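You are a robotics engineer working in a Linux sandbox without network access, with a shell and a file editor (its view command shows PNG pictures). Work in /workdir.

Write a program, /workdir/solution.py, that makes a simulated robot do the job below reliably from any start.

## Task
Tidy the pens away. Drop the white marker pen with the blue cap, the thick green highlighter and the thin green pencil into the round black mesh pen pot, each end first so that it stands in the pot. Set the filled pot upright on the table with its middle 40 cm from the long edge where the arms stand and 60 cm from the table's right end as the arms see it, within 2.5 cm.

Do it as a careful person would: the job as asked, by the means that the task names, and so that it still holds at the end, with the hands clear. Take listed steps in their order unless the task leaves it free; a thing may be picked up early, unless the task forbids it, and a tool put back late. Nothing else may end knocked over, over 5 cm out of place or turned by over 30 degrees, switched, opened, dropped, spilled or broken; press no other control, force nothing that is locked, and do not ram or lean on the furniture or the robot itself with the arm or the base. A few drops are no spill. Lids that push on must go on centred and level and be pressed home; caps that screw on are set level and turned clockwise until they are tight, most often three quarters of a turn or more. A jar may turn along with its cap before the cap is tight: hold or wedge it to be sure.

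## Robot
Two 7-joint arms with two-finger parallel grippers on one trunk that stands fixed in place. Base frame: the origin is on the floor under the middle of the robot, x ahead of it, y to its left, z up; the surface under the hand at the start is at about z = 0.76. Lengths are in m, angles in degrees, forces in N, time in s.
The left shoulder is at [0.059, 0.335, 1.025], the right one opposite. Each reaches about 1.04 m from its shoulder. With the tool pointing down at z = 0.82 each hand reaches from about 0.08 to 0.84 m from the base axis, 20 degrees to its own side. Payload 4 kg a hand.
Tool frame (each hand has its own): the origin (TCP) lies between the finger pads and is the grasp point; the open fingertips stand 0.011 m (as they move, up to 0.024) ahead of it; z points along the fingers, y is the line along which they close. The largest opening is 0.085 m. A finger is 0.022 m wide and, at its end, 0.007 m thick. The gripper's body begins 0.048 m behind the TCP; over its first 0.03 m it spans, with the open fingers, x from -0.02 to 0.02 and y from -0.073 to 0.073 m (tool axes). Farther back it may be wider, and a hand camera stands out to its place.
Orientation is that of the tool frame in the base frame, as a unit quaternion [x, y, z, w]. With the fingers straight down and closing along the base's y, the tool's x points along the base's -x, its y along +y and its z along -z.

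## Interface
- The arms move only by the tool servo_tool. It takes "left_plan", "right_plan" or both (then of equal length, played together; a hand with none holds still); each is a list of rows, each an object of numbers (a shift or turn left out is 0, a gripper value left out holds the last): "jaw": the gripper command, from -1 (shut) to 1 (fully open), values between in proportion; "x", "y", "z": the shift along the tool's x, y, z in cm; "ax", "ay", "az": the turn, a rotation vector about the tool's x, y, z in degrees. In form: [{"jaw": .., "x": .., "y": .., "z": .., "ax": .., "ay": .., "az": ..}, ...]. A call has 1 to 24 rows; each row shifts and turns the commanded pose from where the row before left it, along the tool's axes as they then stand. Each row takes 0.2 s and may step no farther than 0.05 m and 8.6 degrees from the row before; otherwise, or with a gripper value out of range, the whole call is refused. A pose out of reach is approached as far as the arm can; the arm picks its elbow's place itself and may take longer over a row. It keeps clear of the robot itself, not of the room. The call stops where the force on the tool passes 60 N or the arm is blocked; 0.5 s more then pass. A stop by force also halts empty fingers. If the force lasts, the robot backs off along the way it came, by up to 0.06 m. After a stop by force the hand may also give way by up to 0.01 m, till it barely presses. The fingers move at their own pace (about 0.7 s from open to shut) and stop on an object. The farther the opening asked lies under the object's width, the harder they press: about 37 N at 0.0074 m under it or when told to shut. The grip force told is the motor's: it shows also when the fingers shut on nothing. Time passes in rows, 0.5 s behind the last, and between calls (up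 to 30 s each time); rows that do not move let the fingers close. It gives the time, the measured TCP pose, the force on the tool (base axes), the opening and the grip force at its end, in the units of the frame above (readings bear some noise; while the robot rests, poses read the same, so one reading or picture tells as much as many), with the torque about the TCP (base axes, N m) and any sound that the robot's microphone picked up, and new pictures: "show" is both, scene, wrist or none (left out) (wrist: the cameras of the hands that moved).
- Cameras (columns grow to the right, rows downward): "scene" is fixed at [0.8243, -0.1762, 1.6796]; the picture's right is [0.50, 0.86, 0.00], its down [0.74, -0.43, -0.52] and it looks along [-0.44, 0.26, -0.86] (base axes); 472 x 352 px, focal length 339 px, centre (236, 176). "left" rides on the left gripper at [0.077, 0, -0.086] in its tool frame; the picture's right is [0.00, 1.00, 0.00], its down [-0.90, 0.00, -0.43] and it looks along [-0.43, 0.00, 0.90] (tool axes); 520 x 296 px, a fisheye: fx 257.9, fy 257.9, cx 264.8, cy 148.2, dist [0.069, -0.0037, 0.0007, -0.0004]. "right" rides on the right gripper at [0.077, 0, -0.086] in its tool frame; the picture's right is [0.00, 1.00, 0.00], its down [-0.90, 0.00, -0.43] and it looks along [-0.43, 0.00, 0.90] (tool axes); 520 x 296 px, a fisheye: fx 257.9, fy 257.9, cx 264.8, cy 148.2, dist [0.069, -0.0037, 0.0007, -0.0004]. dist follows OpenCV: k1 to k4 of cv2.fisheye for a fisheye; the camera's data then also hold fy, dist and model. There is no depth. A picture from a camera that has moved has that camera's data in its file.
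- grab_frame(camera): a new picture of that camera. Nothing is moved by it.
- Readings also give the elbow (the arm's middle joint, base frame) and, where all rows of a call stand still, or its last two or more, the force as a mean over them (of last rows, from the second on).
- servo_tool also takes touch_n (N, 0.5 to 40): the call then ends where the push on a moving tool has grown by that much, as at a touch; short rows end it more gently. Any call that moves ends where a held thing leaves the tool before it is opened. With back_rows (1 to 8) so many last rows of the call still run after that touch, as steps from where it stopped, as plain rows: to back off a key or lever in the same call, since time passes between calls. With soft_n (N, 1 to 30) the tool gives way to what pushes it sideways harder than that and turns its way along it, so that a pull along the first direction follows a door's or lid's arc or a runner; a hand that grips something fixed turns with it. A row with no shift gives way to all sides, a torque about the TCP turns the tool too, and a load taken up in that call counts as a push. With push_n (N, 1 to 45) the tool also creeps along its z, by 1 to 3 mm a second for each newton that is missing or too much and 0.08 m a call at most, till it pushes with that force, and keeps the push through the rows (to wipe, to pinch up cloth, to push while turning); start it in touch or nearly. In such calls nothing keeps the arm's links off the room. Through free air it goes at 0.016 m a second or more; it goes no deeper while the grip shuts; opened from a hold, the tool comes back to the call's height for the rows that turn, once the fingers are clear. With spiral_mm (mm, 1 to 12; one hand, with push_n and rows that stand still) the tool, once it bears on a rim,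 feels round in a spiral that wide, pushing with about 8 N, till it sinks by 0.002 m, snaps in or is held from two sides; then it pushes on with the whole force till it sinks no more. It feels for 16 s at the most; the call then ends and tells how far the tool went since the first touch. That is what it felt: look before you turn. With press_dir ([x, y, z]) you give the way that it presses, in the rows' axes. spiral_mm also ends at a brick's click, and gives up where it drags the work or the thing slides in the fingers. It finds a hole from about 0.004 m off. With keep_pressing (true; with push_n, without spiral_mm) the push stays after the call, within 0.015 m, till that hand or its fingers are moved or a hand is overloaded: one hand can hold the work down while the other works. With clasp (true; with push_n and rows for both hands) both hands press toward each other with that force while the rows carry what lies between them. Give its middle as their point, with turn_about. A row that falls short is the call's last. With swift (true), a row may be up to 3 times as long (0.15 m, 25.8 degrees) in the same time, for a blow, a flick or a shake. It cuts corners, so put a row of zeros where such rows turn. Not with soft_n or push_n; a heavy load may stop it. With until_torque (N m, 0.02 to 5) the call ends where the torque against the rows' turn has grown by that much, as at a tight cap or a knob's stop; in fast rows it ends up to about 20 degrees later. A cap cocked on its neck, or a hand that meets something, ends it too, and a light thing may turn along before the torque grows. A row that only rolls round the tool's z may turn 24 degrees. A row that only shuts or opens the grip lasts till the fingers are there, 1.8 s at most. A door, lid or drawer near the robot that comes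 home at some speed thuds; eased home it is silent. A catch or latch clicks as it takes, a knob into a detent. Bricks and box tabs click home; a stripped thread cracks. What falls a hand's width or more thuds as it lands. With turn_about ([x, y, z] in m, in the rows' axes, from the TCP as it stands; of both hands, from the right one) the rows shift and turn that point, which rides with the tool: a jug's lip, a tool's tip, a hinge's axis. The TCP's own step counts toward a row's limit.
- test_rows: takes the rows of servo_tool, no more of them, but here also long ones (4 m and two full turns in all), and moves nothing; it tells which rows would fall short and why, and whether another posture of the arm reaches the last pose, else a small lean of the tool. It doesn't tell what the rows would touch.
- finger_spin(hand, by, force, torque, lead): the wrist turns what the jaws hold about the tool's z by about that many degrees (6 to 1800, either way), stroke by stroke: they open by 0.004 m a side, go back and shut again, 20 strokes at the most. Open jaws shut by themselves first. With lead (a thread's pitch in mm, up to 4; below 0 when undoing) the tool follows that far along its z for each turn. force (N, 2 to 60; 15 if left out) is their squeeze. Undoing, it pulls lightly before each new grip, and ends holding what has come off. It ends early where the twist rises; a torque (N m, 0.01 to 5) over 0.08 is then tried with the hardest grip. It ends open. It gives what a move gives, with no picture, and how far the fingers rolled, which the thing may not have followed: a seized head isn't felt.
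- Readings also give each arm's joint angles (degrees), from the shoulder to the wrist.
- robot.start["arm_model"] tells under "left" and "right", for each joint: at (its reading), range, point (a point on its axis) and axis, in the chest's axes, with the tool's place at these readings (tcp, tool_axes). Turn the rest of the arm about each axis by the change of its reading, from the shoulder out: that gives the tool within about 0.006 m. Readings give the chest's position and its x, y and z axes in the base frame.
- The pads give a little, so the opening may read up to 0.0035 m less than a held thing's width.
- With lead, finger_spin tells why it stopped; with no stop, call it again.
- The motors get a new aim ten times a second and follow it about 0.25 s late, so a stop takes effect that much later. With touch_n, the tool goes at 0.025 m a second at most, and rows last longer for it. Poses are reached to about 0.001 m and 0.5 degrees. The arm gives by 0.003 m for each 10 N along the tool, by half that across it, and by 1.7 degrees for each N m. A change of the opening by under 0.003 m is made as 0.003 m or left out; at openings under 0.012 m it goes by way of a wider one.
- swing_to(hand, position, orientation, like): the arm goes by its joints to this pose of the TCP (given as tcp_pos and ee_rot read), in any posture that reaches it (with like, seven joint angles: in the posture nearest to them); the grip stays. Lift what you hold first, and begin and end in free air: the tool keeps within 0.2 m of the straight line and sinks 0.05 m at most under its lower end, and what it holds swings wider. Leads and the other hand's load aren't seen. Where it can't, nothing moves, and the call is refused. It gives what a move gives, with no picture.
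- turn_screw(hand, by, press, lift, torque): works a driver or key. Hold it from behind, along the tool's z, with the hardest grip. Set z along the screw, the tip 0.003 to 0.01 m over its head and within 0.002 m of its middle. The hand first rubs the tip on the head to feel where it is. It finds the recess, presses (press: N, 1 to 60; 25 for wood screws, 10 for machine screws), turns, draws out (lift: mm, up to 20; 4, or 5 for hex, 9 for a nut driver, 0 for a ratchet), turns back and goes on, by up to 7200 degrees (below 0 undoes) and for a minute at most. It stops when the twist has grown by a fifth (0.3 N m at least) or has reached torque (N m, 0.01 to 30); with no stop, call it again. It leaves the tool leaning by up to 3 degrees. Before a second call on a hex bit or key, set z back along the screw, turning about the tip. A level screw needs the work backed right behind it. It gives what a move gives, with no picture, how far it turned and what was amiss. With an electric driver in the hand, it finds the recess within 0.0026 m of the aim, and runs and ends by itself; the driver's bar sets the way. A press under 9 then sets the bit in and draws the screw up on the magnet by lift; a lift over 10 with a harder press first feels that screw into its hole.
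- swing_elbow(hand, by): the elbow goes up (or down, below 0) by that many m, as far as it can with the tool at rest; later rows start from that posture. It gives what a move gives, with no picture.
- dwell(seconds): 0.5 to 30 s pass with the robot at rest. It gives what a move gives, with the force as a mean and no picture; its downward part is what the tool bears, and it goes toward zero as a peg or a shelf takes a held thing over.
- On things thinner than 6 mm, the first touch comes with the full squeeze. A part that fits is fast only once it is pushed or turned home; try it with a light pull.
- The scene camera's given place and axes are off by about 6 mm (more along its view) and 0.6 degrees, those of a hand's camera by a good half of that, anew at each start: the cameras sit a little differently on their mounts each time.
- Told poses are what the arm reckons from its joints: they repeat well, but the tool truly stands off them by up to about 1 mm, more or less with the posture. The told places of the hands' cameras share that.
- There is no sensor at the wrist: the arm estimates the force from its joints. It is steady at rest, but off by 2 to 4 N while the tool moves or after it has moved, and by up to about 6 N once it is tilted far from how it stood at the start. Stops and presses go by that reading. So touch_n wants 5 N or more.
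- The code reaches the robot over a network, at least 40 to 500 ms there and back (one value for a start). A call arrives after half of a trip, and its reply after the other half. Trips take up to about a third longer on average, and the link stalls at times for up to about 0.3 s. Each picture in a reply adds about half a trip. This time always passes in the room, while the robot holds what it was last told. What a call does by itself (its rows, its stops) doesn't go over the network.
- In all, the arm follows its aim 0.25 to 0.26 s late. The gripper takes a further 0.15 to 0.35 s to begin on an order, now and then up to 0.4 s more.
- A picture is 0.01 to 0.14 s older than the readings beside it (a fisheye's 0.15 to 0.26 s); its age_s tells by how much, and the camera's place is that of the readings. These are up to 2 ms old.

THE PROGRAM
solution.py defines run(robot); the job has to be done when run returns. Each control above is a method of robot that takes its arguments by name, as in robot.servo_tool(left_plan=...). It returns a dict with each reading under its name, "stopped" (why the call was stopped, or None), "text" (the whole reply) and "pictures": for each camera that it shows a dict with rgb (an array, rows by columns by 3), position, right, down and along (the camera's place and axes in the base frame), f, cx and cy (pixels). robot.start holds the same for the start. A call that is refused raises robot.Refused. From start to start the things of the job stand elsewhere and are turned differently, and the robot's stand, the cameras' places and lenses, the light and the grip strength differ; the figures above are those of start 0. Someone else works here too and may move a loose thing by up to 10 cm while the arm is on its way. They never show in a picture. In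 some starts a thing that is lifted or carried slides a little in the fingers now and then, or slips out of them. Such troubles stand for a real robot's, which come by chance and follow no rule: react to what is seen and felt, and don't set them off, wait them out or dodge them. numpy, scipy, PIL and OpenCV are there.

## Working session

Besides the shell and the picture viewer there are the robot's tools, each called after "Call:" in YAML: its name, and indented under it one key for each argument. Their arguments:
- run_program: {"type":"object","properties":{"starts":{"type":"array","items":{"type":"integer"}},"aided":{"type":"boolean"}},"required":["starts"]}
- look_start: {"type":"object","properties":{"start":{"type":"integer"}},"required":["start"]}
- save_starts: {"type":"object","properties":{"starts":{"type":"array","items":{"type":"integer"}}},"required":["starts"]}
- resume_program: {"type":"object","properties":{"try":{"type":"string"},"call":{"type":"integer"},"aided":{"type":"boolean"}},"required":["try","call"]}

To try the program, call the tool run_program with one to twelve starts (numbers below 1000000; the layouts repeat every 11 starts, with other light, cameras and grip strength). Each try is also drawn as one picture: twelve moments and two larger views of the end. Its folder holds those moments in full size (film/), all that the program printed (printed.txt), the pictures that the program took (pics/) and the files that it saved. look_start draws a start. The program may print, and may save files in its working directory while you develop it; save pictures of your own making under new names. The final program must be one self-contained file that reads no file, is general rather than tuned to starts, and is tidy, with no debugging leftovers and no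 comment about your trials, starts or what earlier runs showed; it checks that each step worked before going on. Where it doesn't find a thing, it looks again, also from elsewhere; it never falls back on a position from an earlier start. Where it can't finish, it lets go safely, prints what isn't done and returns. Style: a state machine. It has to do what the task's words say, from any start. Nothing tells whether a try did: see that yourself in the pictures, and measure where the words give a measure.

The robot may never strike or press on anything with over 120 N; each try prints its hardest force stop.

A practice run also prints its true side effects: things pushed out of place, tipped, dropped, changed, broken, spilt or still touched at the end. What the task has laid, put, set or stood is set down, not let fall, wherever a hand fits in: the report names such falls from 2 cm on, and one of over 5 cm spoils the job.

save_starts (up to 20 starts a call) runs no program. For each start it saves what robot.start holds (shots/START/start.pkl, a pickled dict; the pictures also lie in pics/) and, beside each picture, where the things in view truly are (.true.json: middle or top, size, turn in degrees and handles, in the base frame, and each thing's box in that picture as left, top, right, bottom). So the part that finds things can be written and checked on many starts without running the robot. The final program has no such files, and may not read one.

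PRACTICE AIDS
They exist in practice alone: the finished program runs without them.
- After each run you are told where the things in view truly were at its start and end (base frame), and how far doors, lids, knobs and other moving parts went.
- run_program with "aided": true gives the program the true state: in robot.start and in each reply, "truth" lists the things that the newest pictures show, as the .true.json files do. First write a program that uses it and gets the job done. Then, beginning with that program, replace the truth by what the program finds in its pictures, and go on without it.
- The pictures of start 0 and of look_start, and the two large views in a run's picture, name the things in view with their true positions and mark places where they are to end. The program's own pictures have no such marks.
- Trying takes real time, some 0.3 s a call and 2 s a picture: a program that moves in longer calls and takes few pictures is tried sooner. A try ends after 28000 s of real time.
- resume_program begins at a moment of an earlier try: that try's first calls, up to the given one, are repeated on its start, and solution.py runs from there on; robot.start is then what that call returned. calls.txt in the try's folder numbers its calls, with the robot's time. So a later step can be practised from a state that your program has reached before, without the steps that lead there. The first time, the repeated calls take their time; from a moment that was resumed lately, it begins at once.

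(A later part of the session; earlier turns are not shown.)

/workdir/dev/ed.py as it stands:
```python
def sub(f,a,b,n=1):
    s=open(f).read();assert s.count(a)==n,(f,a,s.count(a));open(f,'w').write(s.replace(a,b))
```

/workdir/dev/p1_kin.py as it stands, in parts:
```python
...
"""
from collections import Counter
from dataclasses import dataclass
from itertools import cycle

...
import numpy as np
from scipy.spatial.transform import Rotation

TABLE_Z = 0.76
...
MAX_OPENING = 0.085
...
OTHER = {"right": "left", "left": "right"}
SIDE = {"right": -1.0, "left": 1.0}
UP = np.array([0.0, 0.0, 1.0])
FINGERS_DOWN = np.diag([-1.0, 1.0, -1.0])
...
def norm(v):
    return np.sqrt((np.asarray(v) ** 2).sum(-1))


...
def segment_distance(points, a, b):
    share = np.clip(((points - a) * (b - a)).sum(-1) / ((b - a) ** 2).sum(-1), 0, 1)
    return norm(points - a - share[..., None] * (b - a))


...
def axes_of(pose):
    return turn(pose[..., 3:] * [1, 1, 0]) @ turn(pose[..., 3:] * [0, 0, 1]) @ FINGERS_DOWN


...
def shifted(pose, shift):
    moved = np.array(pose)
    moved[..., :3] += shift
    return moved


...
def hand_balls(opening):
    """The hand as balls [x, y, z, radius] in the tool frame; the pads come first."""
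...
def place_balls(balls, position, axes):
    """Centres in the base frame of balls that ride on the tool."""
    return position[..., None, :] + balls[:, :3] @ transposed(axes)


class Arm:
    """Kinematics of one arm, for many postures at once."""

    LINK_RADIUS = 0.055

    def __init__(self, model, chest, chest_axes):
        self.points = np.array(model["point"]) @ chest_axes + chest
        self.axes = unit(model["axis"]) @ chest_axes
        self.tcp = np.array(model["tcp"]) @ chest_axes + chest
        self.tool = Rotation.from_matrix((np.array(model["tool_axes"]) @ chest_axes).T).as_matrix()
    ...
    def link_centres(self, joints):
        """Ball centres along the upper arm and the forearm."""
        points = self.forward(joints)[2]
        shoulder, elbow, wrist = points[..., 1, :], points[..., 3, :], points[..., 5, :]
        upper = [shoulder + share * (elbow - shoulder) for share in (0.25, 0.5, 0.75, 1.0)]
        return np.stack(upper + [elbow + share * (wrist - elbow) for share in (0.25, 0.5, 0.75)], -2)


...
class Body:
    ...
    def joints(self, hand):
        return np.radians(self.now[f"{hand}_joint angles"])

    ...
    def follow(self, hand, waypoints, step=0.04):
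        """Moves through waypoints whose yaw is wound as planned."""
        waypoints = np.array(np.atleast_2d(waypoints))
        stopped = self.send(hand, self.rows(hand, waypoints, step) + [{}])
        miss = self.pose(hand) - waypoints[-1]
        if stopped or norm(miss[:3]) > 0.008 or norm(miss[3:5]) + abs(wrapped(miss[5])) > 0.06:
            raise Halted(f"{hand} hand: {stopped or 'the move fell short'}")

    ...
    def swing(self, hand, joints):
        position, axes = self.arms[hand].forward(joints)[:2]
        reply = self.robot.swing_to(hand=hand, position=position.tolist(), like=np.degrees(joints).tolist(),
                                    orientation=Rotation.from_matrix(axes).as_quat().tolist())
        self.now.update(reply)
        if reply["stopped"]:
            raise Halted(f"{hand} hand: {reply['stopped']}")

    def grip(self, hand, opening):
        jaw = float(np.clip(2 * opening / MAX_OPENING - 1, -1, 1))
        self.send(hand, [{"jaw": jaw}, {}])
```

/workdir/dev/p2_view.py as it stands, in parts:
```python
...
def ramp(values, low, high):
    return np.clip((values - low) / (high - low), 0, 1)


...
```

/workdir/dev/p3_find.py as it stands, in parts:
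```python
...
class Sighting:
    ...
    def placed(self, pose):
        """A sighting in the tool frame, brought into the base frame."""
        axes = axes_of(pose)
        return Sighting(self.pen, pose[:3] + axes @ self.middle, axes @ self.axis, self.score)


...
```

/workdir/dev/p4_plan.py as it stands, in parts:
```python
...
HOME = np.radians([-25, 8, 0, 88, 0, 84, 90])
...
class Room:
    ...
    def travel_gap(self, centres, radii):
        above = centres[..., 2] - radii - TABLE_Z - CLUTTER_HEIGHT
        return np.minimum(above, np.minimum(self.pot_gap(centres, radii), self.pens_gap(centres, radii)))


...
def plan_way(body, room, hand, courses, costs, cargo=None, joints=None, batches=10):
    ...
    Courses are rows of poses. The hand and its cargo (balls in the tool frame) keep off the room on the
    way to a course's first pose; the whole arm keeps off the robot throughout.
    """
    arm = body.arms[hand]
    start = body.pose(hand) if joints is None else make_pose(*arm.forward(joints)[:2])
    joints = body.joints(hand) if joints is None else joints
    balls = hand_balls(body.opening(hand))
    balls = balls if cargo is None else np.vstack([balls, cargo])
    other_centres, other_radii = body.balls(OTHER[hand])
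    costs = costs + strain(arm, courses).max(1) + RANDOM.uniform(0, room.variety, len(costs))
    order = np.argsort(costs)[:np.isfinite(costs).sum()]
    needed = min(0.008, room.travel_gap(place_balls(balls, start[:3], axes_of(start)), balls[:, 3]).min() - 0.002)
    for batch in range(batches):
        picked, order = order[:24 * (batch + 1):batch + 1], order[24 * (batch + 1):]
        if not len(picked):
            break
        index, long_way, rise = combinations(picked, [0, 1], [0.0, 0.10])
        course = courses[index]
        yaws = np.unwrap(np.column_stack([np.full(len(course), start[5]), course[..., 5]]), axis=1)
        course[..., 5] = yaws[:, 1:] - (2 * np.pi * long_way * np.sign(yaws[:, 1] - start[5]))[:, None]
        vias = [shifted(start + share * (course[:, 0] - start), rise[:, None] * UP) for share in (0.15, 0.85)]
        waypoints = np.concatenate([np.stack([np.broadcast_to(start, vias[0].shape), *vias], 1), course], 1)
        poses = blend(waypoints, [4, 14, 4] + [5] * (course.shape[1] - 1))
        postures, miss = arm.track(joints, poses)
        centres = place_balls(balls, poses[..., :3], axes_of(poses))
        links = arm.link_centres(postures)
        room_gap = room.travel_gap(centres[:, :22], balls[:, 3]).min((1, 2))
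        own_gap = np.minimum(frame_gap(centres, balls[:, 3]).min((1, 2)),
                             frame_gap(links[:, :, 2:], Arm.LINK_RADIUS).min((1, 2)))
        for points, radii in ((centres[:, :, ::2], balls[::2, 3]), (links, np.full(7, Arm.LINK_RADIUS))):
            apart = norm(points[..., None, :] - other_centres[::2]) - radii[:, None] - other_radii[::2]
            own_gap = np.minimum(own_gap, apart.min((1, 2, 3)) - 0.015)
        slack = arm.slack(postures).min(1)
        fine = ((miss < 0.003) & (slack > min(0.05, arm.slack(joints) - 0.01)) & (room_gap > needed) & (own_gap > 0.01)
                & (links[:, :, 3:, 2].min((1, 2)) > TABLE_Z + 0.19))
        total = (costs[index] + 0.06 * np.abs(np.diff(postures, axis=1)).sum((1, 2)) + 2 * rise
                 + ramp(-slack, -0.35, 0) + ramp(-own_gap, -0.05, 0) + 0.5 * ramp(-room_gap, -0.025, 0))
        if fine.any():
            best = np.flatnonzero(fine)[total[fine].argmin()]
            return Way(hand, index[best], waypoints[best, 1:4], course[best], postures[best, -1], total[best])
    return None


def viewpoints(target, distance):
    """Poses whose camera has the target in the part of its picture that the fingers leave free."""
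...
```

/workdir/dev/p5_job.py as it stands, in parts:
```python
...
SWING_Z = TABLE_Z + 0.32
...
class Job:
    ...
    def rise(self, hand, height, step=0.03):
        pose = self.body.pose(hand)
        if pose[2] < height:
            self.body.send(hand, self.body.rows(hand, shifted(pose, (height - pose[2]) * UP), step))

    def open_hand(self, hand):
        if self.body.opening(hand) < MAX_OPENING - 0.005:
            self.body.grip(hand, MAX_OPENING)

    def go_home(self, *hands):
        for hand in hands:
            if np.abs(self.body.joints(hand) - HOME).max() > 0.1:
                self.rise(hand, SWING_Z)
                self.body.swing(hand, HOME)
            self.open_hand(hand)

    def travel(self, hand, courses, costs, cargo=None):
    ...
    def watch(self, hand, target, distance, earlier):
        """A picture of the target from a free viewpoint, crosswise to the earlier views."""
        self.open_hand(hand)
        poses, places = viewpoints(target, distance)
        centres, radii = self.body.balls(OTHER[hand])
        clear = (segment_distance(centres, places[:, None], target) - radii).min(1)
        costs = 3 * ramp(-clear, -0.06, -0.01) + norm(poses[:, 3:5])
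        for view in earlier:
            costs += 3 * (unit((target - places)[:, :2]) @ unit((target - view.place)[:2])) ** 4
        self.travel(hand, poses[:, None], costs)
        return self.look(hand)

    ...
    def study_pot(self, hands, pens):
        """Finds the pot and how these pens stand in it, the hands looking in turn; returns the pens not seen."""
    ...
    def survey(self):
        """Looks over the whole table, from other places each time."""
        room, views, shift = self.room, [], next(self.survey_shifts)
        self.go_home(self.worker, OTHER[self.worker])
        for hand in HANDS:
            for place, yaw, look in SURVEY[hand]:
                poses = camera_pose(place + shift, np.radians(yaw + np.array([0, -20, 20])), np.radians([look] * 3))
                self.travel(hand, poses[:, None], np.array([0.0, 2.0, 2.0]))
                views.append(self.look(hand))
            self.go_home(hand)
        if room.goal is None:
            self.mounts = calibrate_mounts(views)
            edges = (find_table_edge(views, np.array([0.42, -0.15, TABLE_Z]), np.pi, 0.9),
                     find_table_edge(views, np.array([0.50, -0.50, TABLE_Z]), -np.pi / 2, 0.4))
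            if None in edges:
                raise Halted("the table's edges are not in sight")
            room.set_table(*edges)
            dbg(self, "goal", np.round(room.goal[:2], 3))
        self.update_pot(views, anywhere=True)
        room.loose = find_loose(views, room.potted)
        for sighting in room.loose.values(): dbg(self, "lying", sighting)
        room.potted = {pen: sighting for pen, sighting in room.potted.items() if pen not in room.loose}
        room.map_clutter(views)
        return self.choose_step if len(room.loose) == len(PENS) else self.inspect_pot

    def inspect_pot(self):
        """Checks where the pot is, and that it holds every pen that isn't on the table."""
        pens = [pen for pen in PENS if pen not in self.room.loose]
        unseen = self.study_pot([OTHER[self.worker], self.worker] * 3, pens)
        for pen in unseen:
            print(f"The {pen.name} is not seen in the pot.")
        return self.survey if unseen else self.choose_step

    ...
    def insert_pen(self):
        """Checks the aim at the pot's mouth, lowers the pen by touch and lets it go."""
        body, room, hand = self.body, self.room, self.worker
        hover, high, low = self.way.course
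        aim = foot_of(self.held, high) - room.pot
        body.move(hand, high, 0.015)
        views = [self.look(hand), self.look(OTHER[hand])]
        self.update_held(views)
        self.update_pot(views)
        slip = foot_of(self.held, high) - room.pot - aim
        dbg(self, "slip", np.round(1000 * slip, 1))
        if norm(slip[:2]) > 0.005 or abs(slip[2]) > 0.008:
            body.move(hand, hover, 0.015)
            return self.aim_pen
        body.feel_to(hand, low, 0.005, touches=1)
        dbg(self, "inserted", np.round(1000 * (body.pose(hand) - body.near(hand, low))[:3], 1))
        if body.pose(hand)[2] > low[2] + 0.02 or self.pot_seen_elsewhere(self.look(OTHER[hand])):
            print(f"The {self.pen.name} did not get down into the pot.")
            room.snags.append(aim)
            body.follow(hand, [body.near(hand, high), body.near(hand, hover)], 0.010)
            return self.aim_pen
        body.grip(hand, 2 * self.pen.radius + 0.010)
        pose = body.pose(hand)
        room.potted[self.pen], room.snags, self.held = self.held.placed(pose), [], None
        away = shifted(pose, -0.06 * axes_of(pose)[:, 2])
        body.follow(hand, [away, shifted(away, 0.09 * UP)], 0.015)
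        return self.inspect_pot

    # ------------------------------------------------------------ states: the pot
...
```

```bash
cd /workdir && cat dev/p3_find.py; cat dev/build.sh dev/final.sh dev/ed.py dev/logger.py dev/sm.py dev/chk.py
```

```text
# ---------------------------------------------------------------- finding things

RIM_Z, FLOOR_Z = TABLE_Z + POT_HEIGHT, TABLE_Z + POT_FLOOR
SEARCH_X, SEARCH_Y = (0.16, 1.0), (-0.76, 0.80)
PAD_MIDDLE = np.array([0.0, 0.0, 0.014])
POT_DRIFT = 0.115  # how far someone may have moved the pot between two looks
RANDOM = np.random.default_rng(0)

# Scores run from 0 to 1. These are the least that count as a find.
POT_FAINT, POT_SEEN, POT_CLEAR = 0.21, 0.38, 0.50
LYING_SEEN, SURELY_FLAT, HELD_SEEN = 0.50, 0.80, 0.32
STANDING_SEEN = {BLUE: 0.20, GREEN: 0.31}
UNSEEN = 0.2  # what a hidden part scores


@dataclass(frozen=True)
class Pen:
    """A kind of pen. Bands are (from, to, paint), measured along it from its middle."""
    name: str
    length: float
    radius: float
    bands: tuple

    @property
    def main_band(self):
        return max((band for band in self.bands if band[2] != WHITE), key=lambda band: band[1] - band[0])


PENS = (
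    Pen("marker", 0.135, 0.009, ((-0.067, -0.059, BLUE), (-0.059, 0.018, WHITE), (0.018, 0.067, BLUE))),
    Pen("highlighter", 0.122, 0.0085, ((-0.061, -0.053, WHITE), (-0.053, 0.016, GREEN), (0.016, 0.022, WHITE),
                                       (0.022, 0.061, GREEN))),
    Pen("pencil", 0.172, 0.004, ((-0.080, -0.063, WHITE), (-0.063, 0.072, GREEN))),
)


@dataclass
class Sighting:
    """Where a pen is, and how well the pictures agree."""
    pen: Pen
    middle: np.ndarray
    axis: np.ndarray
    score: float = 1.0

    @property
    def ends(self):
        return self.middle + np.outer([-0.5, 0.5], self.axis) * self.pen.length

    @property
    def balls(self):
        """The pen as balls [x, y, z, radius]."""
        return np.column_stack([np.linspace(*self.ends, 17), np.full(17, self.pen.radius)])

    def placed(self, pose):
        """A sighting in the tool frame, brought into the base frame."""
        axes = axes_of(pose)
        return Sighting(self.pen, pose[:3] + axes @ self.middle, axes @ self.axis, self.score)


def climb(score, starts, spread, keep=6, rounds=10, brood=40):
    """The best parameters and their score, by random hill climbing from the best few starts."""
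    scores = score(starts)
    chosen = []
    for index in np.argsort(-scores):
        if all(np.abs((starts[index] - starts[other]) / spread).max() > 1.5 for other in chosen):
            chosen.append(index)
        if len(chosen) == keep:
            break
    best = starts[chosen]
    for stage in range(rounds):
        steps = RANDOM.normal(size=(len(best), brood, best.shape[1])) * spread * 0.75 ** stage
        steps[:, 0] = 0
        tries = best[:, None] + steps
        scores = score(tries.reshape(-1, best.shape[1])).reshape(len(best), brood)
        best = tries[np.arange(len(best)), scores.argmax(1)]
    return best[scores.max(1).argmax()], float(scores.max())


def pen_stencil(pen, white):
    """Points on and round the pen as (along, across, beyond which end), with their weights on the paints."""
    points, weights = [], []
    colour = np.eye(3)[pen.main_band[2]]
    inner, outer = pen.radius - 0.003, pen.radius + 0.0035
    for start, end, paint in pen.bands:
        count = max(1, round((end - start) / 0.009))
        for along in start + (end - start) * (np.arange(count) + 0.5) / count:
            own = np.eye(3)[paint] * (white * (end - start) if paint == WHITE else max(end - start, 0.016)) / count
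            points += [(along, across, 0) for across in (-inner, 0, inner, -outer, outer)]
            weights += [0.35 * own, 0.3 * own, 0.35 * own] + [-0.45 * own] * 2
    coloured = [band for band in pen.bands if band[2] != WHITE]
    for edge, outward in ((coloured[0][0], -1), (coloured[-1][1], 1), (pen.main_band[0], -1)):
        for gap in (0.004, 0.009, 0.016):
            points.append((edge + outward * gap, 0, outward))
            weights.append(-0.005 * colour)
    points, first = np.unique(points, axis=0, return_index=True)
    return points, np.array(weights)[first]


def pen_score(views, pen, middle, axis, others=(), white=0.0):
    """How well the views show the pen in each given place, from 0 to 1.

    A point counts a little if no view shows it or if it lies on the pixels of the other pens. White parts
    weigh as asked: they are bright only where they face upward.
    """
    stencil, weights = pen_stencil(pen, white)
    worth = np.clip(weights, 0, None).sum(1)
    bulge = np.sqrt(np.clip(pen.radius ** 2 - stencil[:, 1:2] ** 2, 0, None)) * (stencil[:, 2:] == 0)  # toward the eye
    gain, seen = 0.1 * UNSEEN * worth, 0.1
    for view in views:
        across = np.cross(axis, unit(middle - view.place))
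        end_face = pen.radius * np.sqrt(np.clip(norm(across) ** -2 - 1, 0, 4))
        along = stencil[:, 0] + stencil[:, 2] * end_face[:, None]
        points = (middle[:, None] + along[..., None] * axis[:, None] + stencil[:, 1:2] * unit(across)[:, None]
                  + bulge * unit(np.cross(axis, across))[:, None])
        value = (view.sample("paint", points) * weights).sum(-1)
        trust = (np.minimum(1, (0.4 / norm(middle - view.place)) ** 2) * ramp(norm(across), 0.2, 0.6))[:, None]
        for other in others:
            covered = covered_by(view, other, points)
            value, trust = np.where(covered, UNSEEN * worth, value), np.where(covered, np.minimum(trust, 0.3), trust)
        gain = gain + trust * np.nan_to_num(value)
        seen = seen + trust * np.isfinite(value)
    return (gain / seen).sum(1) / worth.sum()


def covered_by(view, sighting, points):
    """Which points lie on the same pixels as the sighted pen."""
    first, last = view.pixels(sighting.ends)
    width = view.focal[0] * (sighting.pen.radius + 0.003) / norm(sighting.middle - view.place)
    return segment_distance(view.pixels(points), first, last) < width


def grain_direction(points):
    """The azimuth along which a patch of points is longest."""
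    x, y = (points - points.mean(0)).T
    return np.arctan2(2 * x @ y, x @ x - y @ y) / 2


def sloping(azimuth, slope):
    """Unit vectors that rise by slope."""
    return level(azimuth) * np.cos(slope)[..., None] + np.sin(slope)[..., None] * UP


def find_lying(views, pen, others=(), height=None, slope=0.0):
    """The best place for the pen lying flat on the table, or at the given height and slope."""
    start, end, paint = pen.main_band
    height = height or TABLE_Z + pen.radius
    grid = table_grid(SEARCH_X, SEARCH_Y, 0.003, height + slope * (start + end) / 2)
    samples = np.array([view.sample("paint", grid)[..., paint] for view in views])
    painted = grid[np.nansum(samples, 0) > 0.4 * np.maximum(1, np.isfinite(samples).sum(0))][:, :2]
    if len(painted) < 8:
        return Sighting(pen, grid[0, 0], level(0.0), 0.0)
    seeds = painted[RANDOM.permutation(len(painted))[:500]]
    turns = np.array([grain_direction(painted[norm(painted - seed) < 0.035]) for seed in seeds])
    turns = np.concatenate([turns, turns + np.pi])
    starts = np.column_stack([np.vstack([seeds, seeds]) - level(turns)[:, :2] * (start + end) / 2, turns])

    def score(x):
        return pen_score(views, pen, at_height(x, height), sloping(x[:, 2], slope), others, white=0.7)

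    best, _ = climb(score, starts, np.array([0.005, 0.005, 0.06]), rounds=6)
    reverse = best + np.append(level(best[2])[:2] * (start + end), np.pi)
    best, quality = climb(score, np.array([best, reverse]), np.array([0.002, 0.002, 0.02]))
    return Sighting(pen, at_height(best, height), sloping(best[2], slope), quality)


def find_propped(views, pen, others=()):
    """The best place for a pen that has come to lie on other things, level or not."""
    lowest = TABLE_Z + pen.radius
    level_fits = [find_lying(views, pen, others, lowest + lift) for lift in (0, 0.01, 0.02, 0.035, 0.05, POT_HEIGHT)]
    starts = np.array([[*fit.middle, np.arctan2(fit.axis[1], fit.axis[0]) + flip, slope]
                       for fit in level_fits for flip in (0, np.pi) for slope in (-0.25, 0, 0.25)])

    def places(x):
        """x holds the middle, which stays so high that no end is in the table, the azimuth and the slope."""
        axis = sloping(x[:, 3], np.clip(x[:, 4], -0.5, 0.5))
        return at_height(x, np.maximum(x[:, 2], lowest + pen.length / 2 * np.abs(axis[:, 2]) - 0.002)), axis

    best, quality = climb(lambda x: pen_score(views, pen, *places(x), others, white=0.3), starts,
                          np.array([0.008, 0.008, 0.006, 0.06, 0.1]), keep=len(starts), rounds=14)
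    middle, axis = places(best[None])
    return Sighting(pen, middle[0], axis[0], quality)


def same_colour(pen, sightings):
    """The sightings of other pens that could be taken for this one."""
    return [sighting for sighting in sightings if sighting.pen != pen and sighting.pen.main_band[2] == pen.main_band[2]]


def find_loose(views, potted):
    """The pens that lie about. The surest goes first, so that one green pen isn't taken for the other."""
    found = {}

    def others(pen):
        return same_colour(pen, [*found.values(), *potted.values()])

    while len(found) < len(PENS):
        flat = [find_lying(views, pen, others(pen)) for pen in PENS if pen not in found]
        best = max(flat, key=lambda sighting: sighting.score)
        if best.score < SURELY_FLAT:
            break
        found[best.pen] = best
    for pen in PENS:
        if pen not in found and pen not in potted:
            flat, propped = find_lying(views, pen, others(pen)), find_propped(views, pen, others(pen))
            best = propped if propped.score > flat.score + 0.08 else flat
            if best.score > LYING_SEEN:
                found[pen] = best
    return found


def find_standing(views, pen, pot, others=()):
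    """The best place for the pen standing in the pot."""
    play = POT_INNER - pen.radius + 0.003

    def places(x):
        """x holds where the pen meets the floor and the mouth, its foot's height, and which end is up."""
        foot, mouth = (xy * np.minimum(1, play / norm(xy))[:, None] for xy in (x[:, :2], x[:, 2:4]))
        foot = at_height(pot[:2] + foot, FLOOR_Z + np.clip(x[:, 4], 0, 0.008))
        rising = unit(at_height(pot[:2] + mouth, RIM_Z) - foot)
        return foot + rising * pen.length / 2, rising * np.sign(x[:, 5:])

    count = 6000
    starts = np.column_stack([RANDOM.uniform(-1.2, 1.2, (count, 4)) * play, np.zeros(count),
                              RANDOM.choice([-9, 9], count)])
    best, quality = climb(lambda x: pen_score(views, pen, *places(x), others), starts,
                          np.array([0.005] * 4 + [0.003, 1]), keep=16, rounds=12)
    middle, axis = places(best[None])
    return Sighting(pen, middle[0], axis[0], quality)


def find_held(views, held, pose, others=()):
    """The pen as it now sits in the fingers, in the tool frame; it may have slid or swung between the pads."""
    axes = axes_of(pose)
    pivot = held.middle + held.axis * ((PAD_MIDDLE - held.middle) @ held.axis)
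    across = np.cross([0, 1, 0], held.axis)

    def places(x):
        """x holds a slide along the pen, a shift across it, a swing between the pads and a little side play."""
        axis = unit(turn(x[:, 2:3] * [0, 1, 0]) @ held.axis + x[:, 4:] * [0, 1, 0])
        slide = (held.middle - pivot) @ held.axis + x[:, :1]
        return pivot + x[:, 1:2] * across + x[:, 3:4] * [0, 1, 0] + slide * axis, axis

    def score(x):
        middle, axis = places(x)
        doubt = ((x / [0.25, 0.06, 4.0, 0.015, 0.3]) ** 2).sum(1)
        return pen_score(views, held.pen, pose[:3] + middle @ axes.T, axis @ axes.T, others) - doubt

    starts = RANDOM.normal(size=(3000, 5)) * [0.02, 0.004, 0.6, 0, 0] * RANDOM.uniform(size=(3000, 1))
    best, quality = climb(score, starts, np.array([0.004, 0.002, 0.04, 0.001, 0.015]))
    middle, axis = places(best[None])
    return Sighting(held.pen, middle[0], axis[0], quality)


def pot_score(views, centres):
    """How well the views show an upright pot at each centre: a grey floor disc below a thin dark rim."""
    ring = level(circle(11.25))
    rim_z = RIM_Z - 0.002
    circles = [(0.034, FLOOR_Z), (0.045, TABLE_Z), (0.033, rim_z), (0.0385, rim_z), (0.044, rim_z)]
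    points = at_height(centres, 0.0)[:, None, None] + np.array([r * ring + z * UP for r, z in circles])
    gain, seen = np.zeros((2, len(centres))), np.zeros((2, len(centres)))
    for view in views:
        floor, table, inside, rim, outside = np.moveaxis(np.clip(view.sample("warm", points), -0.1, 1.3), 1, 0)
        ridge = 0.6 * np.minimum(inside, outside) + 0.2 * (inside + outside) - rim
        cues = np.array([np.clip(table - floor, 0, 0.7) / 0.7, np.clip(ridge, -0.1, 0.3) / 0.3])
        trust = np.minimum(1, (0.4 / norm(at_height(centres, TABLE_Z) - view.place)) ** 2)
        gain += trust * np.nansum(cues, -1)
        seen += trust * np.isfinite(cues).sum(-1)
    base, rim = gain / np.maximum(seen, 20)
    return 0.35 * base + 0.65 * rim


def find_pot(views, near=None):
    """The pot's centre, anywhere on the table or near a given place, and how well the views agree."""
    if near is None:
        grid = table_grid(SEARCH_X, SEARCH_Y, 0.004)
    else:
        grid = at_height(near, 0.0) + table_grid((-0.17, 0.17), (-0.17, 0.17), 0.004)
    warm = np.clip([view.sample("warm", grid) for view in views], 0, 1)
    count = np.isfinite(warm).sum(0)
    grey = 1 - np.nansum(warm, 0) / np.maximum(count, 1)
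    radius = norm(np.mgrid[-14:15, -14:15].T) * 0.004
    disc, collar = radius < 0.036, (radius > 0.043) & (radius < 0.056)
    response = cv2.filter2D(np.where(count > 0, grey, 0), -1, disc / disc.sum() - collar / collar.sum())
    if near is not None:
        response[norm((grid - near)[..., :2]) > POT_DRIFT] = -np.inf
    starts = grid.reshape(-1, 3)[np.argsort(-response.ravel())[:1200], :2]
    best, quality = climb(lambda x: pot_score(views, x), starts, np.array([0.004, 0.004]), keep=4, rounds=8, brood=24)
    return at_height(best, TABLE_Z), quality


def find_table_edge(views, inner_point, outward, span):
    """The first unbroken straight edge outward of inner_point, as (point, outward normal), or None."""
    offsets = np.arange(0, 0.40, 0.001)
    found = []
    for skew in np.radians(np.arange(-4, 4.1, 0.5)):
        normal = level(outward + skew)
        points = (inner_point + offsets[:, None, None] * normal
                  + np.arange(-span / 2, span / 2, 0.005)[:, None] * np.cross(UP, normal))
        steps = []
        for view in views:
            tone = view.sample("tone", points)
            tone = (tone[:, 2:] + tone[:, 1:-1] + tone[:, :-2]) / 3
            step = tone[6:] - tone[:-6]
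            steps.append(norm(2 * step - step.mean(-1, keepdims=True)))
        steps = np.array(steps)
        count = np.isfinite(steps).sum(0)
        step = np.nansum(np.minimum(steps, 0.8), 0) / np.maximum(count, 1)
        profile = np.sort(step, axis=1)[:, step.shape[1] // 4:step.shape[1] // 2].mean(1)
        found.append((profile, normal))
    profiles = np.array([profile for profile, _ in found])
    strong = np.flatnonzero(profiles.max(0) > max(0.17, 0.35 * profiles.max()))
    if not len(strong):
        return None
    window = profiles[:, strong[0]:strong[0] + 15]
    row = window.max(1).argmax()
    peak = np.clip(window[row] - 0.6 * window[row].max(), 0, None)
    offset = offsets[strong[0] + 3] + 0.001 * (peak @ np.arange(len(peak))) / peak.sum()
    return inner_point + offset * found[row][1], found[row][1]
cd /workdir/dev && cat p1_kin.py p2_view.py p3_find.py p4_plan.py p5_job.py logger.py > ../solution.py && python -c "import ast;ast.parse(open('/workdir/solution.py').read())"
cd /workdir/dev && cat p1_kin.py p2_view.py p3_find.py p4_plan.py p5_job.py | grep -v "dbg(" | python -c "import sys;sys.stdout.write(sys.stdin.read().rstrip()+'\n')" > final.py && python - <<'P'
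import ast,re
s=open('/workdir/dev/final.py').read();t=ast.parse(s)
names=[n.name for n in ast.walk(t) if isinstance(n,(ast.FunctionDef,ast.ClassDef))]+[x.id for n in t.body if isinstance(n,ast.Assign) for g in n.targets for x in ast.walk(g) if isinstance(x,ast.Name)]+[n.attr for n in ast.walk(t) if isinstance(n,ast.Attribute) and isinstance(n.ctx,ast.Store)]
print('unused:',[n for n in set(names) if len(re.findall(r'\b'+n+r'\b',s))<2 and not n.startswith('__')])
for f in ast.walk(t):
    if isinstance(f,ast.FunctionDef):
        st={n.id for n in ast.walk(f) if isinstance(n,ast.Name) and isinstance(n.ctx,ast.Store)}|{a.arg for a in f.args.args};ld={n.id for n in ast.walk(f) if isinstance(n,ast.Name) and isinstance(n.ctx,ast.Load)}
        if st-ld-{'_','self'}: print('unused local',f.name,st-ld)
print('long:',[i+1 for i,l in enumerate(s.splitlines()) if len(l)>120],len(s.splitlines()),'lines')
P
def sub(f,a,b,n=1):
    s=open(f).read();assert s.count(a)==n,(f,a,s.count(a));open(f,'w').write(s.replace(a,b))


import pickle as _pk, builtins as _bi
_F = []
def _note(*a):
    if not _F: _F.append(open('dbg.txt', 'w'))
    _bi.print(*a, file=_F[0], flush=True)
def print(*a):
    _note(*a); _bi.print(' '.join(map(str, a))[:110])
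_TN = {'marker': 'marker pen', 'highlighter': 'highlighter', 'pencil': 'pencil'}
def dbg(job, what, *a):
    lg = job.robot; T = getattr(lg, 'truth', {}); t = job.body.now['t']
    if not a:
        lg.tag = what; _note('%.0f == %s %s' % (t, what, job.pen.name if job.pen else '')); return
    if isinstance(a[0], Sighting):
        s = a[0]; e = ''
        tt = T.get(_TN[s.pen.name])
        if tt and 'centre' in tt: e = ' err %s' % np.round(1000 * (s.middle - tt['centre'])).astype(int)
        _note('   %s %s %.2f %s ax %s%s' % (what, s.pen.name, s.score, np.round(s.middle, 3), np.round(s.axis, 2), e)); return
    if what == 'pot':
        tt = T.get('pen pot'); e = ''
        if tt and 'centre' in tt: e = ' err %s' % np.round(1000 * (a[0] - tt['centre'])[:2], 1)
        _note('   pot %.2f %s%s' % (a[1], np.round(a[0][:2], 3), e)); return
    _note('  ', what, *a)
class _Logger:
    def __init__(s, robot):
        s._r = robot; s.start = robot.start; s.Refused = robot.Refused; s.log = []; s.st = dict(robot.start); s.tag = ''
        s.truth = {t['name']: t for t in robot.start.get('truth') or []}
    def __getattr__(s, name):
        def call(**kw):
            r = getattr(s._r, name)(**kw)
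            s.st.update({k: v for k, v in r.items() if k not in ('pictures', 'truth')})
            for t in r.get('truth') or []: s.truth[t['name']] = t
            if r.get('stopped'): _note('   [stopped %.1f]' % s.st['t'], r['stopped'][:200])
            for c, p in (r.get('pictures') or {}).items():
                s.log.append(dict(tag='%s %s %.0f' % (s.tag, c[0], s.st['t']), cam=c, pic=p, truth={t['name']: t for t in r.get('truth') or []},
                                  st={k: v for k, v in s.st.items() if k not in ('pictures', 'truth', 'text')}))
            return r
        return call
_run = run
def run(robot):
    lg = _Logger(robot)
    try: _run(lg)
    finally: _pk.dump(lg.log, open('log.pkl', 'wb'))
import sys,glob,re
for d in sorted(glob.glob('/workdir/runs/'+sys.argv[1]+'*')):
    t=open(d+'/dbg.txt').read().splitlines();print('##',d.split('/')[-1],t[-2].split()[0] if t else '')
    def vals(k,f): return [f(l) for l in t if l.strip().startswith(k+' ')]
    def mn(k):
        v=[float(re.search(r' (\d\.\d\d) ',l).group(1)) for l in t if l.strip().startswith(k+' ')];return min(v) if v else None
    print('  min scores pot',mn('pot'),'lying',mn('lying'),'held',mn('held'),'standing',mn('standing'),'| grips',vals('grip',lambda l:l.split()[1]),'| rim',vals('rim',lambda l:' '.join(l.split()[1:])),'| set',vals('set',lambda l:l.split()[1]))
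    print('  opts',vals('options',lambda l:min([float(x.split(':')[1]) for x in l.split()[1:]]+[99])),'slip',vals('slip',lambda l:max(abs(float(x)) for x in re.findall(r'-?\d+\.\d*',l))),'ins',vals('inserted',lambda l:re.findall(r'-?\d+\.\d*',l)[-1]),'down',vals('down',lambda l:re.findall(r'-?\d+\.\d*',l)[-1]))
    last=''
    for l in t:
        if ' == ' in l: last=l
        elif not l.startswith('  ') and not l.startswith('Done'): print('  !',last.split()[0],last.split()[-1],'|',l[:130])
import sys,glob,pickle,numpy as np
for d in sorted(glob.glob('/workdir/runs/'+sys.argv[1]+'*')):
    L=pickle.load(open(d+'/log.pkl','rb'));T={}
    for e in L: T.update(e['truth'])
    top=np.array(T['craft table']['top']);p=np.array(T['pen pot']['centre'])
    print(d.split('/')[-1],'pot off %.1f mm'%(1000*np.hypot(p[0]-top[0]+0.025,p[1]-top[1]+0.30)),'tilt',T['pen pot'].get('tilt'),[(round(1000*np.hypot(*(np.array(T[n]['centre'])-p)[:2])),T[n]['centre'][2]) for n in('marker pen','highlighter','pencil')])
```

Call:
resume_program:
  try: "015_start22"
  call: 143
  aided: true

```text
start 22: the program ran to its end; ended at 345 s after 11 calls; force stops 0; side effects: pen pot is still touched; marker is still touched; picture: runs/016_start22/film.png
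truly, at the start (base frame, m): marker pen middle [0.321, 0.157, 0.769], turned 9.0 degrees; pen pot middle [0.344, 0.057, 0.809], turned 129.0 degrees; highlighter middle [0.632, -0.117, 0.768], turned 167.0 degrees; pencil middle [0.475, 0.121, 0.764], turned 105.0 degrees; craft table top [0.645, 0.25, 0.76], turned -90.0 degrees; white card with a blue corner middle [0.589, 0.226, 0.761], its own corners [[0.52, 0.281, 0.76], [0.519, 0.173, 0.76], [0.659, 0.172, 0.76], [0.659, 0.28, 0.76]], 100% lying open; blue ink pad middle [0.595, 0.358, 0.768], turned -59.0 degrees; blending tool for blue ink middle [0.603, 0.144, 0.773], turned -84.0 degrees; blue foam pad middle [0.642, 0.149, 0.779], turned -84.0 degrees; blue ink pad lid middle [0.684, 0.401, 0.767], turned -64.0 degrees; eraser middle [0.32, -0.26, 0.766], turned -90.0 degrees; blank white card middle [0.575, 0.575, 0.761], its own corners [[0.503, 0.625, 0.76], [0.508, 0.517, 0.76], [0.648, 0.525, 0.76], [0.642, 0.632, 0.76]], 100% lying open; ink roller middle [0.567, -0.22, 0.767], turned -90.0 degrees
truly, at the end (base frame, m): marker pen middle [0.6, -0.06, 0.833], turned 148.0 degrees; pen pot middle [0.622, -0.052, 0.81], turned 129.0 degrees; highlighter middle [0.624, -0.066, 0.823], turned -162.0 degrees; pencil middle [0.607, -0.042, 0.838], turned 173.0 degrees; craft table top [0.645, 0.25, 0.76], turned -90.0 degrees; blending tool for blue ink middle [0.603, 0.144, 0.773], turned -84.0 degrees; blue foam pad middle [0.642, 0.149, 0.779], turned -84.0 degrees; rubber stamp middle [0.805, -0.05, 0.772], turned -76.0 degrees; black ink pad lid middle [0.804, 0.085, 0.772], turned -106.0 degrees; black ink pad middle [0.804, 0.085, 0.768], turned -106.0 degrees; rubber roller middle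 [0.635, -0.22, 0.776], turned to 1.8 degrees (shut 0.0, open 360.0); star stamp middle [0.805, -0.14, 0.772], turned -117.0 degrees; ink roller middle [0.567, -0.22, 0.767], turned -90.0 degrees; white card with a blue corner middle [0.589, 0.226, 0.761], its own corners [[0.52, 0.281, 0.76], [0.519, 0.173, 0.76], [0.659, 0.172, 0.76], [0.659, 0.28, 0.76]], 100% lying open; flower stamp middle [0.805, -0.22, 0.772], turned -80.0 degrees; teal ink pad lid middle [0.8, 0.21, 0.772], turned -87.0 degrees
truly, parts that move: embosser lever turns from 0 (shut) to 33 (open) degrees: -0 at the start, -0 to -0 on the way, -0 at the end; embosser die slides from 0 (shut) to 8 (open) mm: -0 at the start, -0 to -0 on the way, -0 at the end; heat tool switch turns from -12 (shut) to 12 (open) degrees: -12 at the start, -12 to -12 on the way, -12 at the end; rubber roller turns from 0 (shut) to 360 (open) degrees: 1.8 at the start, 1.8 to 1.8 on the way, 1.8 at the end
start [627.9 -13.7 871.7] [-0.2, -4.5, 2.0] 0.0061 [([0.622, -0.052, 0.81], 2)]
stopped in row 5 (ri [627.9 -12.2 871.7] [0.5, -3.3, 2.3] 0.0061 [([0.622, -0.052, 0.811], 2)]
stopped in row 4 (ri [627.6 -13.2 871.7] [0.0, -3.0, 2.2] 0.0061 [([0.622, -0.051, 0.809], 0)]
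stopped in row 5 (ri [627.9 -13.5 871.4] [2.0, -3.5, 1.1] 0.0061 [([0.622, -0.052, 0.81], 1)]
stopped in row 4 (ri [628.4 -12.2 871.1] [1.4, -3.5, 1.5] 0.0061 [([0.622, -0.051, 0.81], 2)]
stopped in row 4 (ri [627.7 -12.8 871.1] [0.6, -3.0, 2.8] 0.0061 [([0.622, -0.052, 0.81], 2)]
```

```bash
cd /workdir/dev && python - <<'P'
from ed import sub
sub('p1_kin.py','SIDE = {"right": -1.0, "left": 1.0}\n','')
sub('p1_kin.py','from collections import Counter\n','from collections import Counter\nfrom contextlib import suppress\n')
sub('p1_kin.py','from scipy.spatial.transform import Rotation\n','from scipy.spatial.distance import cdist\nfrom scipy.spatial.transform import Rotation\n')
sub('p1_kin.py','''class Arm:
''','''def balls_gap(centres, radii, other_centres, other_radii):
    """Free space between sets of balls and one other set."""
    nearest = (cdist(centres.reshape(-1, 3), other_centres) - other_radii).min(1)
    return (nearest.reshape(centres.shape[:-1]) - radii).min(-1)


class Arm:
''')
sub('p4_plan.py','''    other_centres, other_radii = body.balls(OTHER[hand])
''','''    other = body.balls(OTHER[hand])

    def gap_to_other(centres, links):
        return np.minimum(balls_gap(centres, balls[:, 3], *other), balls_gap(links, Arm.LINK_RADIUS, *other))

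    at_start = place_balls(balls, start[:3], axes_of(start))
    room_needed = min(0.008, room.travel_gap(at_start, balls[:, 3]).min() - 0.002)
    apart_needed = min(0.025, gap_to_other(at_start, arm.link_centres(joints)) - 0.002)
''')
sub('p4_plan.py','''    needed = min(0.008, room.travel_gap(place_balls(balls, start[:3], axes_of(start)), balls[:, 3]).min() - 0.002)
''','')
sub('p4_plan.py','''        for points, radii in ((centres[:, :, ::2], balls[::2, 3]), (links, np.full(7, Arm.LINK_RADIUS))):
            apart = norm(points[..., None, :] - other_centres[::2]) - radii[:, None] - other_radii[::2]
            own_gap = np.minimum(own_gap, apart.min((1, 2, 3)) - 0.015)
        slack = arm.slack(postures).min(1)
        fine = ((miss < 0.003) & (slack > min(0.05, arm.slack(joints) - 0.01)) & (room_gap > needed) & (own_gap > 0.01)
                & (links[:, :, 3:, 2].min((1, 2)) > TABLE_Z + 0.19))
        total = (costs[index] + 0.06 * np.abs(np.diff(postures, axis=1)).sum((1, 2)) + 2 * rise
                 + ramp(-slack, -0.35, 0) + ramp(-own_gap, -0.05, 0) + 0.5 * ramp(-room_gap, -0.025, 0))
''','''        apart = gap_to_other(centres, links).min(1)
        slack = arm.slack(postures).min(1)
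        fine = ((miss < 0.003) & (slack > min(0.05, arm.slack(joints) - 0.01)) & (room_gap > room_needed)
                & (own_gap > 0.01) & (apart > apart_needed) & (links[:, :, 3:, 2].min((1, 2)) > TABLE_Z + 0.19))
        total = (costs[index] + 0.06 * np.abs(np.diff(postures, axis=1)).sum((1, 2)) + 2 * rise
                 + ramp(-slack, -0.35, 0) + ramp(-own_gap, -0.05, 0) + ramp(-apart, -0.065, -0.015)
                 + 0.5 * ramp(-room_gap, -0.025, 0))
''')
sub('p5_job.py','''    def go_home(self, *hands):
        for hand in hands:
            if np.abs(self.body.joints(hand) - HOME).max() > 0.1:
                self.rise(hand, SWING_Z)
                self.body.swing(hand, HOME)
            self.open_hand(hand)
''','''    def go_home(self, hand):
        if np.abs(self.body.joints(hand) - HOME).max() > 0.1:
            self.rise(hand, SWING_Z)
            self.body.swing(hand, HOME)
        self.open_hand(hand)

    def both_home(self):
        """The worker goes first, unless the other arm shuts it in."""
        with suppress(self.robot.Refused):
            self.go_home(self.worker)
        self.go_home(OTHER[self.worker])
        self.go_home(self.worker)
''')
sub('p5_job.py','self.go_home(self.worker, OTHER[self.worker])','self.both_home()',3)
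sub('p5_job.py','''        """A picture of the target from a free viewpoint, crosswise to the earlier views."""
        self.open_hand(hand)
        poses, places = viewpoints(target, distance)
        centres, radii = self.body.balls(OTHER[hand])
        clear = (segment_distance(centres, places[:, None], target) - radii).min(1)
        costs = 3 * ramp(-clear, -0.06, -0.01) + norm(poses[:, 3:5])
''','''        """A picture of the target, crosswise to the earlier views, from where the other hand has room to go down."""
        self.open_hand(hand)
        poses, places = viewpoints(target, distance)
        centres, radii = self.body.balls(OTHER[hand])
        clear = (segment_distance(centres, places[:, None], target) - radii).min(1)
        balls = hand_balls(MAX_OPENING)
        own = place_balls(balls, poses[:, :3], axes_of(poses))
        apart = np.min([balls_gap(own, balls[:, 3], centres - drop * UP, radii) for drop in (0, 0.07, 0.14)], 0)
        costs = 3 * ramp(-clear, -0.06, -0.01) + 2 * ramp(-apart, -0.08, -0.02) + norm(poses[:, 3:5])
''')
sub('p5_job.py','''        for hand in hands:
            views.append(self.watch(hand, room.pot + 0.09 * UP, 0.28, views))
''','''        for hand in hands:
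            if views and views[-1].hand != hand:
                self.go_home(OTHER[hand])
            views.append(self.watch(hand, room.pot + 0.09 * UP, 0.28, views))
''')
sub('p5_job.py','''        unseen = self.study_pot([OTHER[self.worker], self.worker] * 3, pens)
''','''        first, second = self.worker, OTHER[self.worker]
        unseen = self.study_pot([first, first, second, second, second, first], pens)
''')
sub('p5_job.py','''        body.grip(hand, 2 * self.pen.radius + 0.010)
        pose = body.pose(hand)
        room.potted[self.pen], room.snags, self.held = self.held.placed(pose), [], None
        away = shifted(pose, -0.06 * axes_of(pose)[:, 2])
        body.follow(hand, [away, shifted(away, 0.09 * UP)], 0.015)
        return self.inspect_pot
''','''        return self.release_pen

    def release_pen(self):
        """Lets the pen go, and draws the fingers back and up once the other hand has made room."""
        body, room, hand = self.body, self.room, self.worker
        body.grip(hand, 2 * self.pen.radius + 0.010)
        pose = body.pose(hand)
        room.potted[self.pen], room.snags, self.held = self.held.placed(pose), [], None
        self.go_home(OTHER[hand])
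        away = shifted(pose, -0.06 * axes_of(pose)[:, 2])
        body.follow(hand, [away, shifted(away, 0.09 * UP)], 0.015)
        return self.inspect_pot
''')
P
grep -n "go_home\|both_home" p5_job.py; bash build.sh; bash final.sh
```

```text
67:    def go_home(self, hand):
73:    def both_home(self):
76:            self.go_home(self.worker)
77:        self.go_home(OTHER[self.worker])
78:        self.go_home(self.worker)
127:                self.go_home(OTHER[hand])
178:        self.both_home()
184:            self.go_home(hand)
210:        self.both_home()
280:        self.go_home(OTHER[self.worker])
327:        self.go_home(OTHER[hand])
373:        self.go_home(OTHER[self.worker])
398:            self.go_home(OTHER[hand])
415:        self.both_home()
unused: []
long: [] 1477 lines
```

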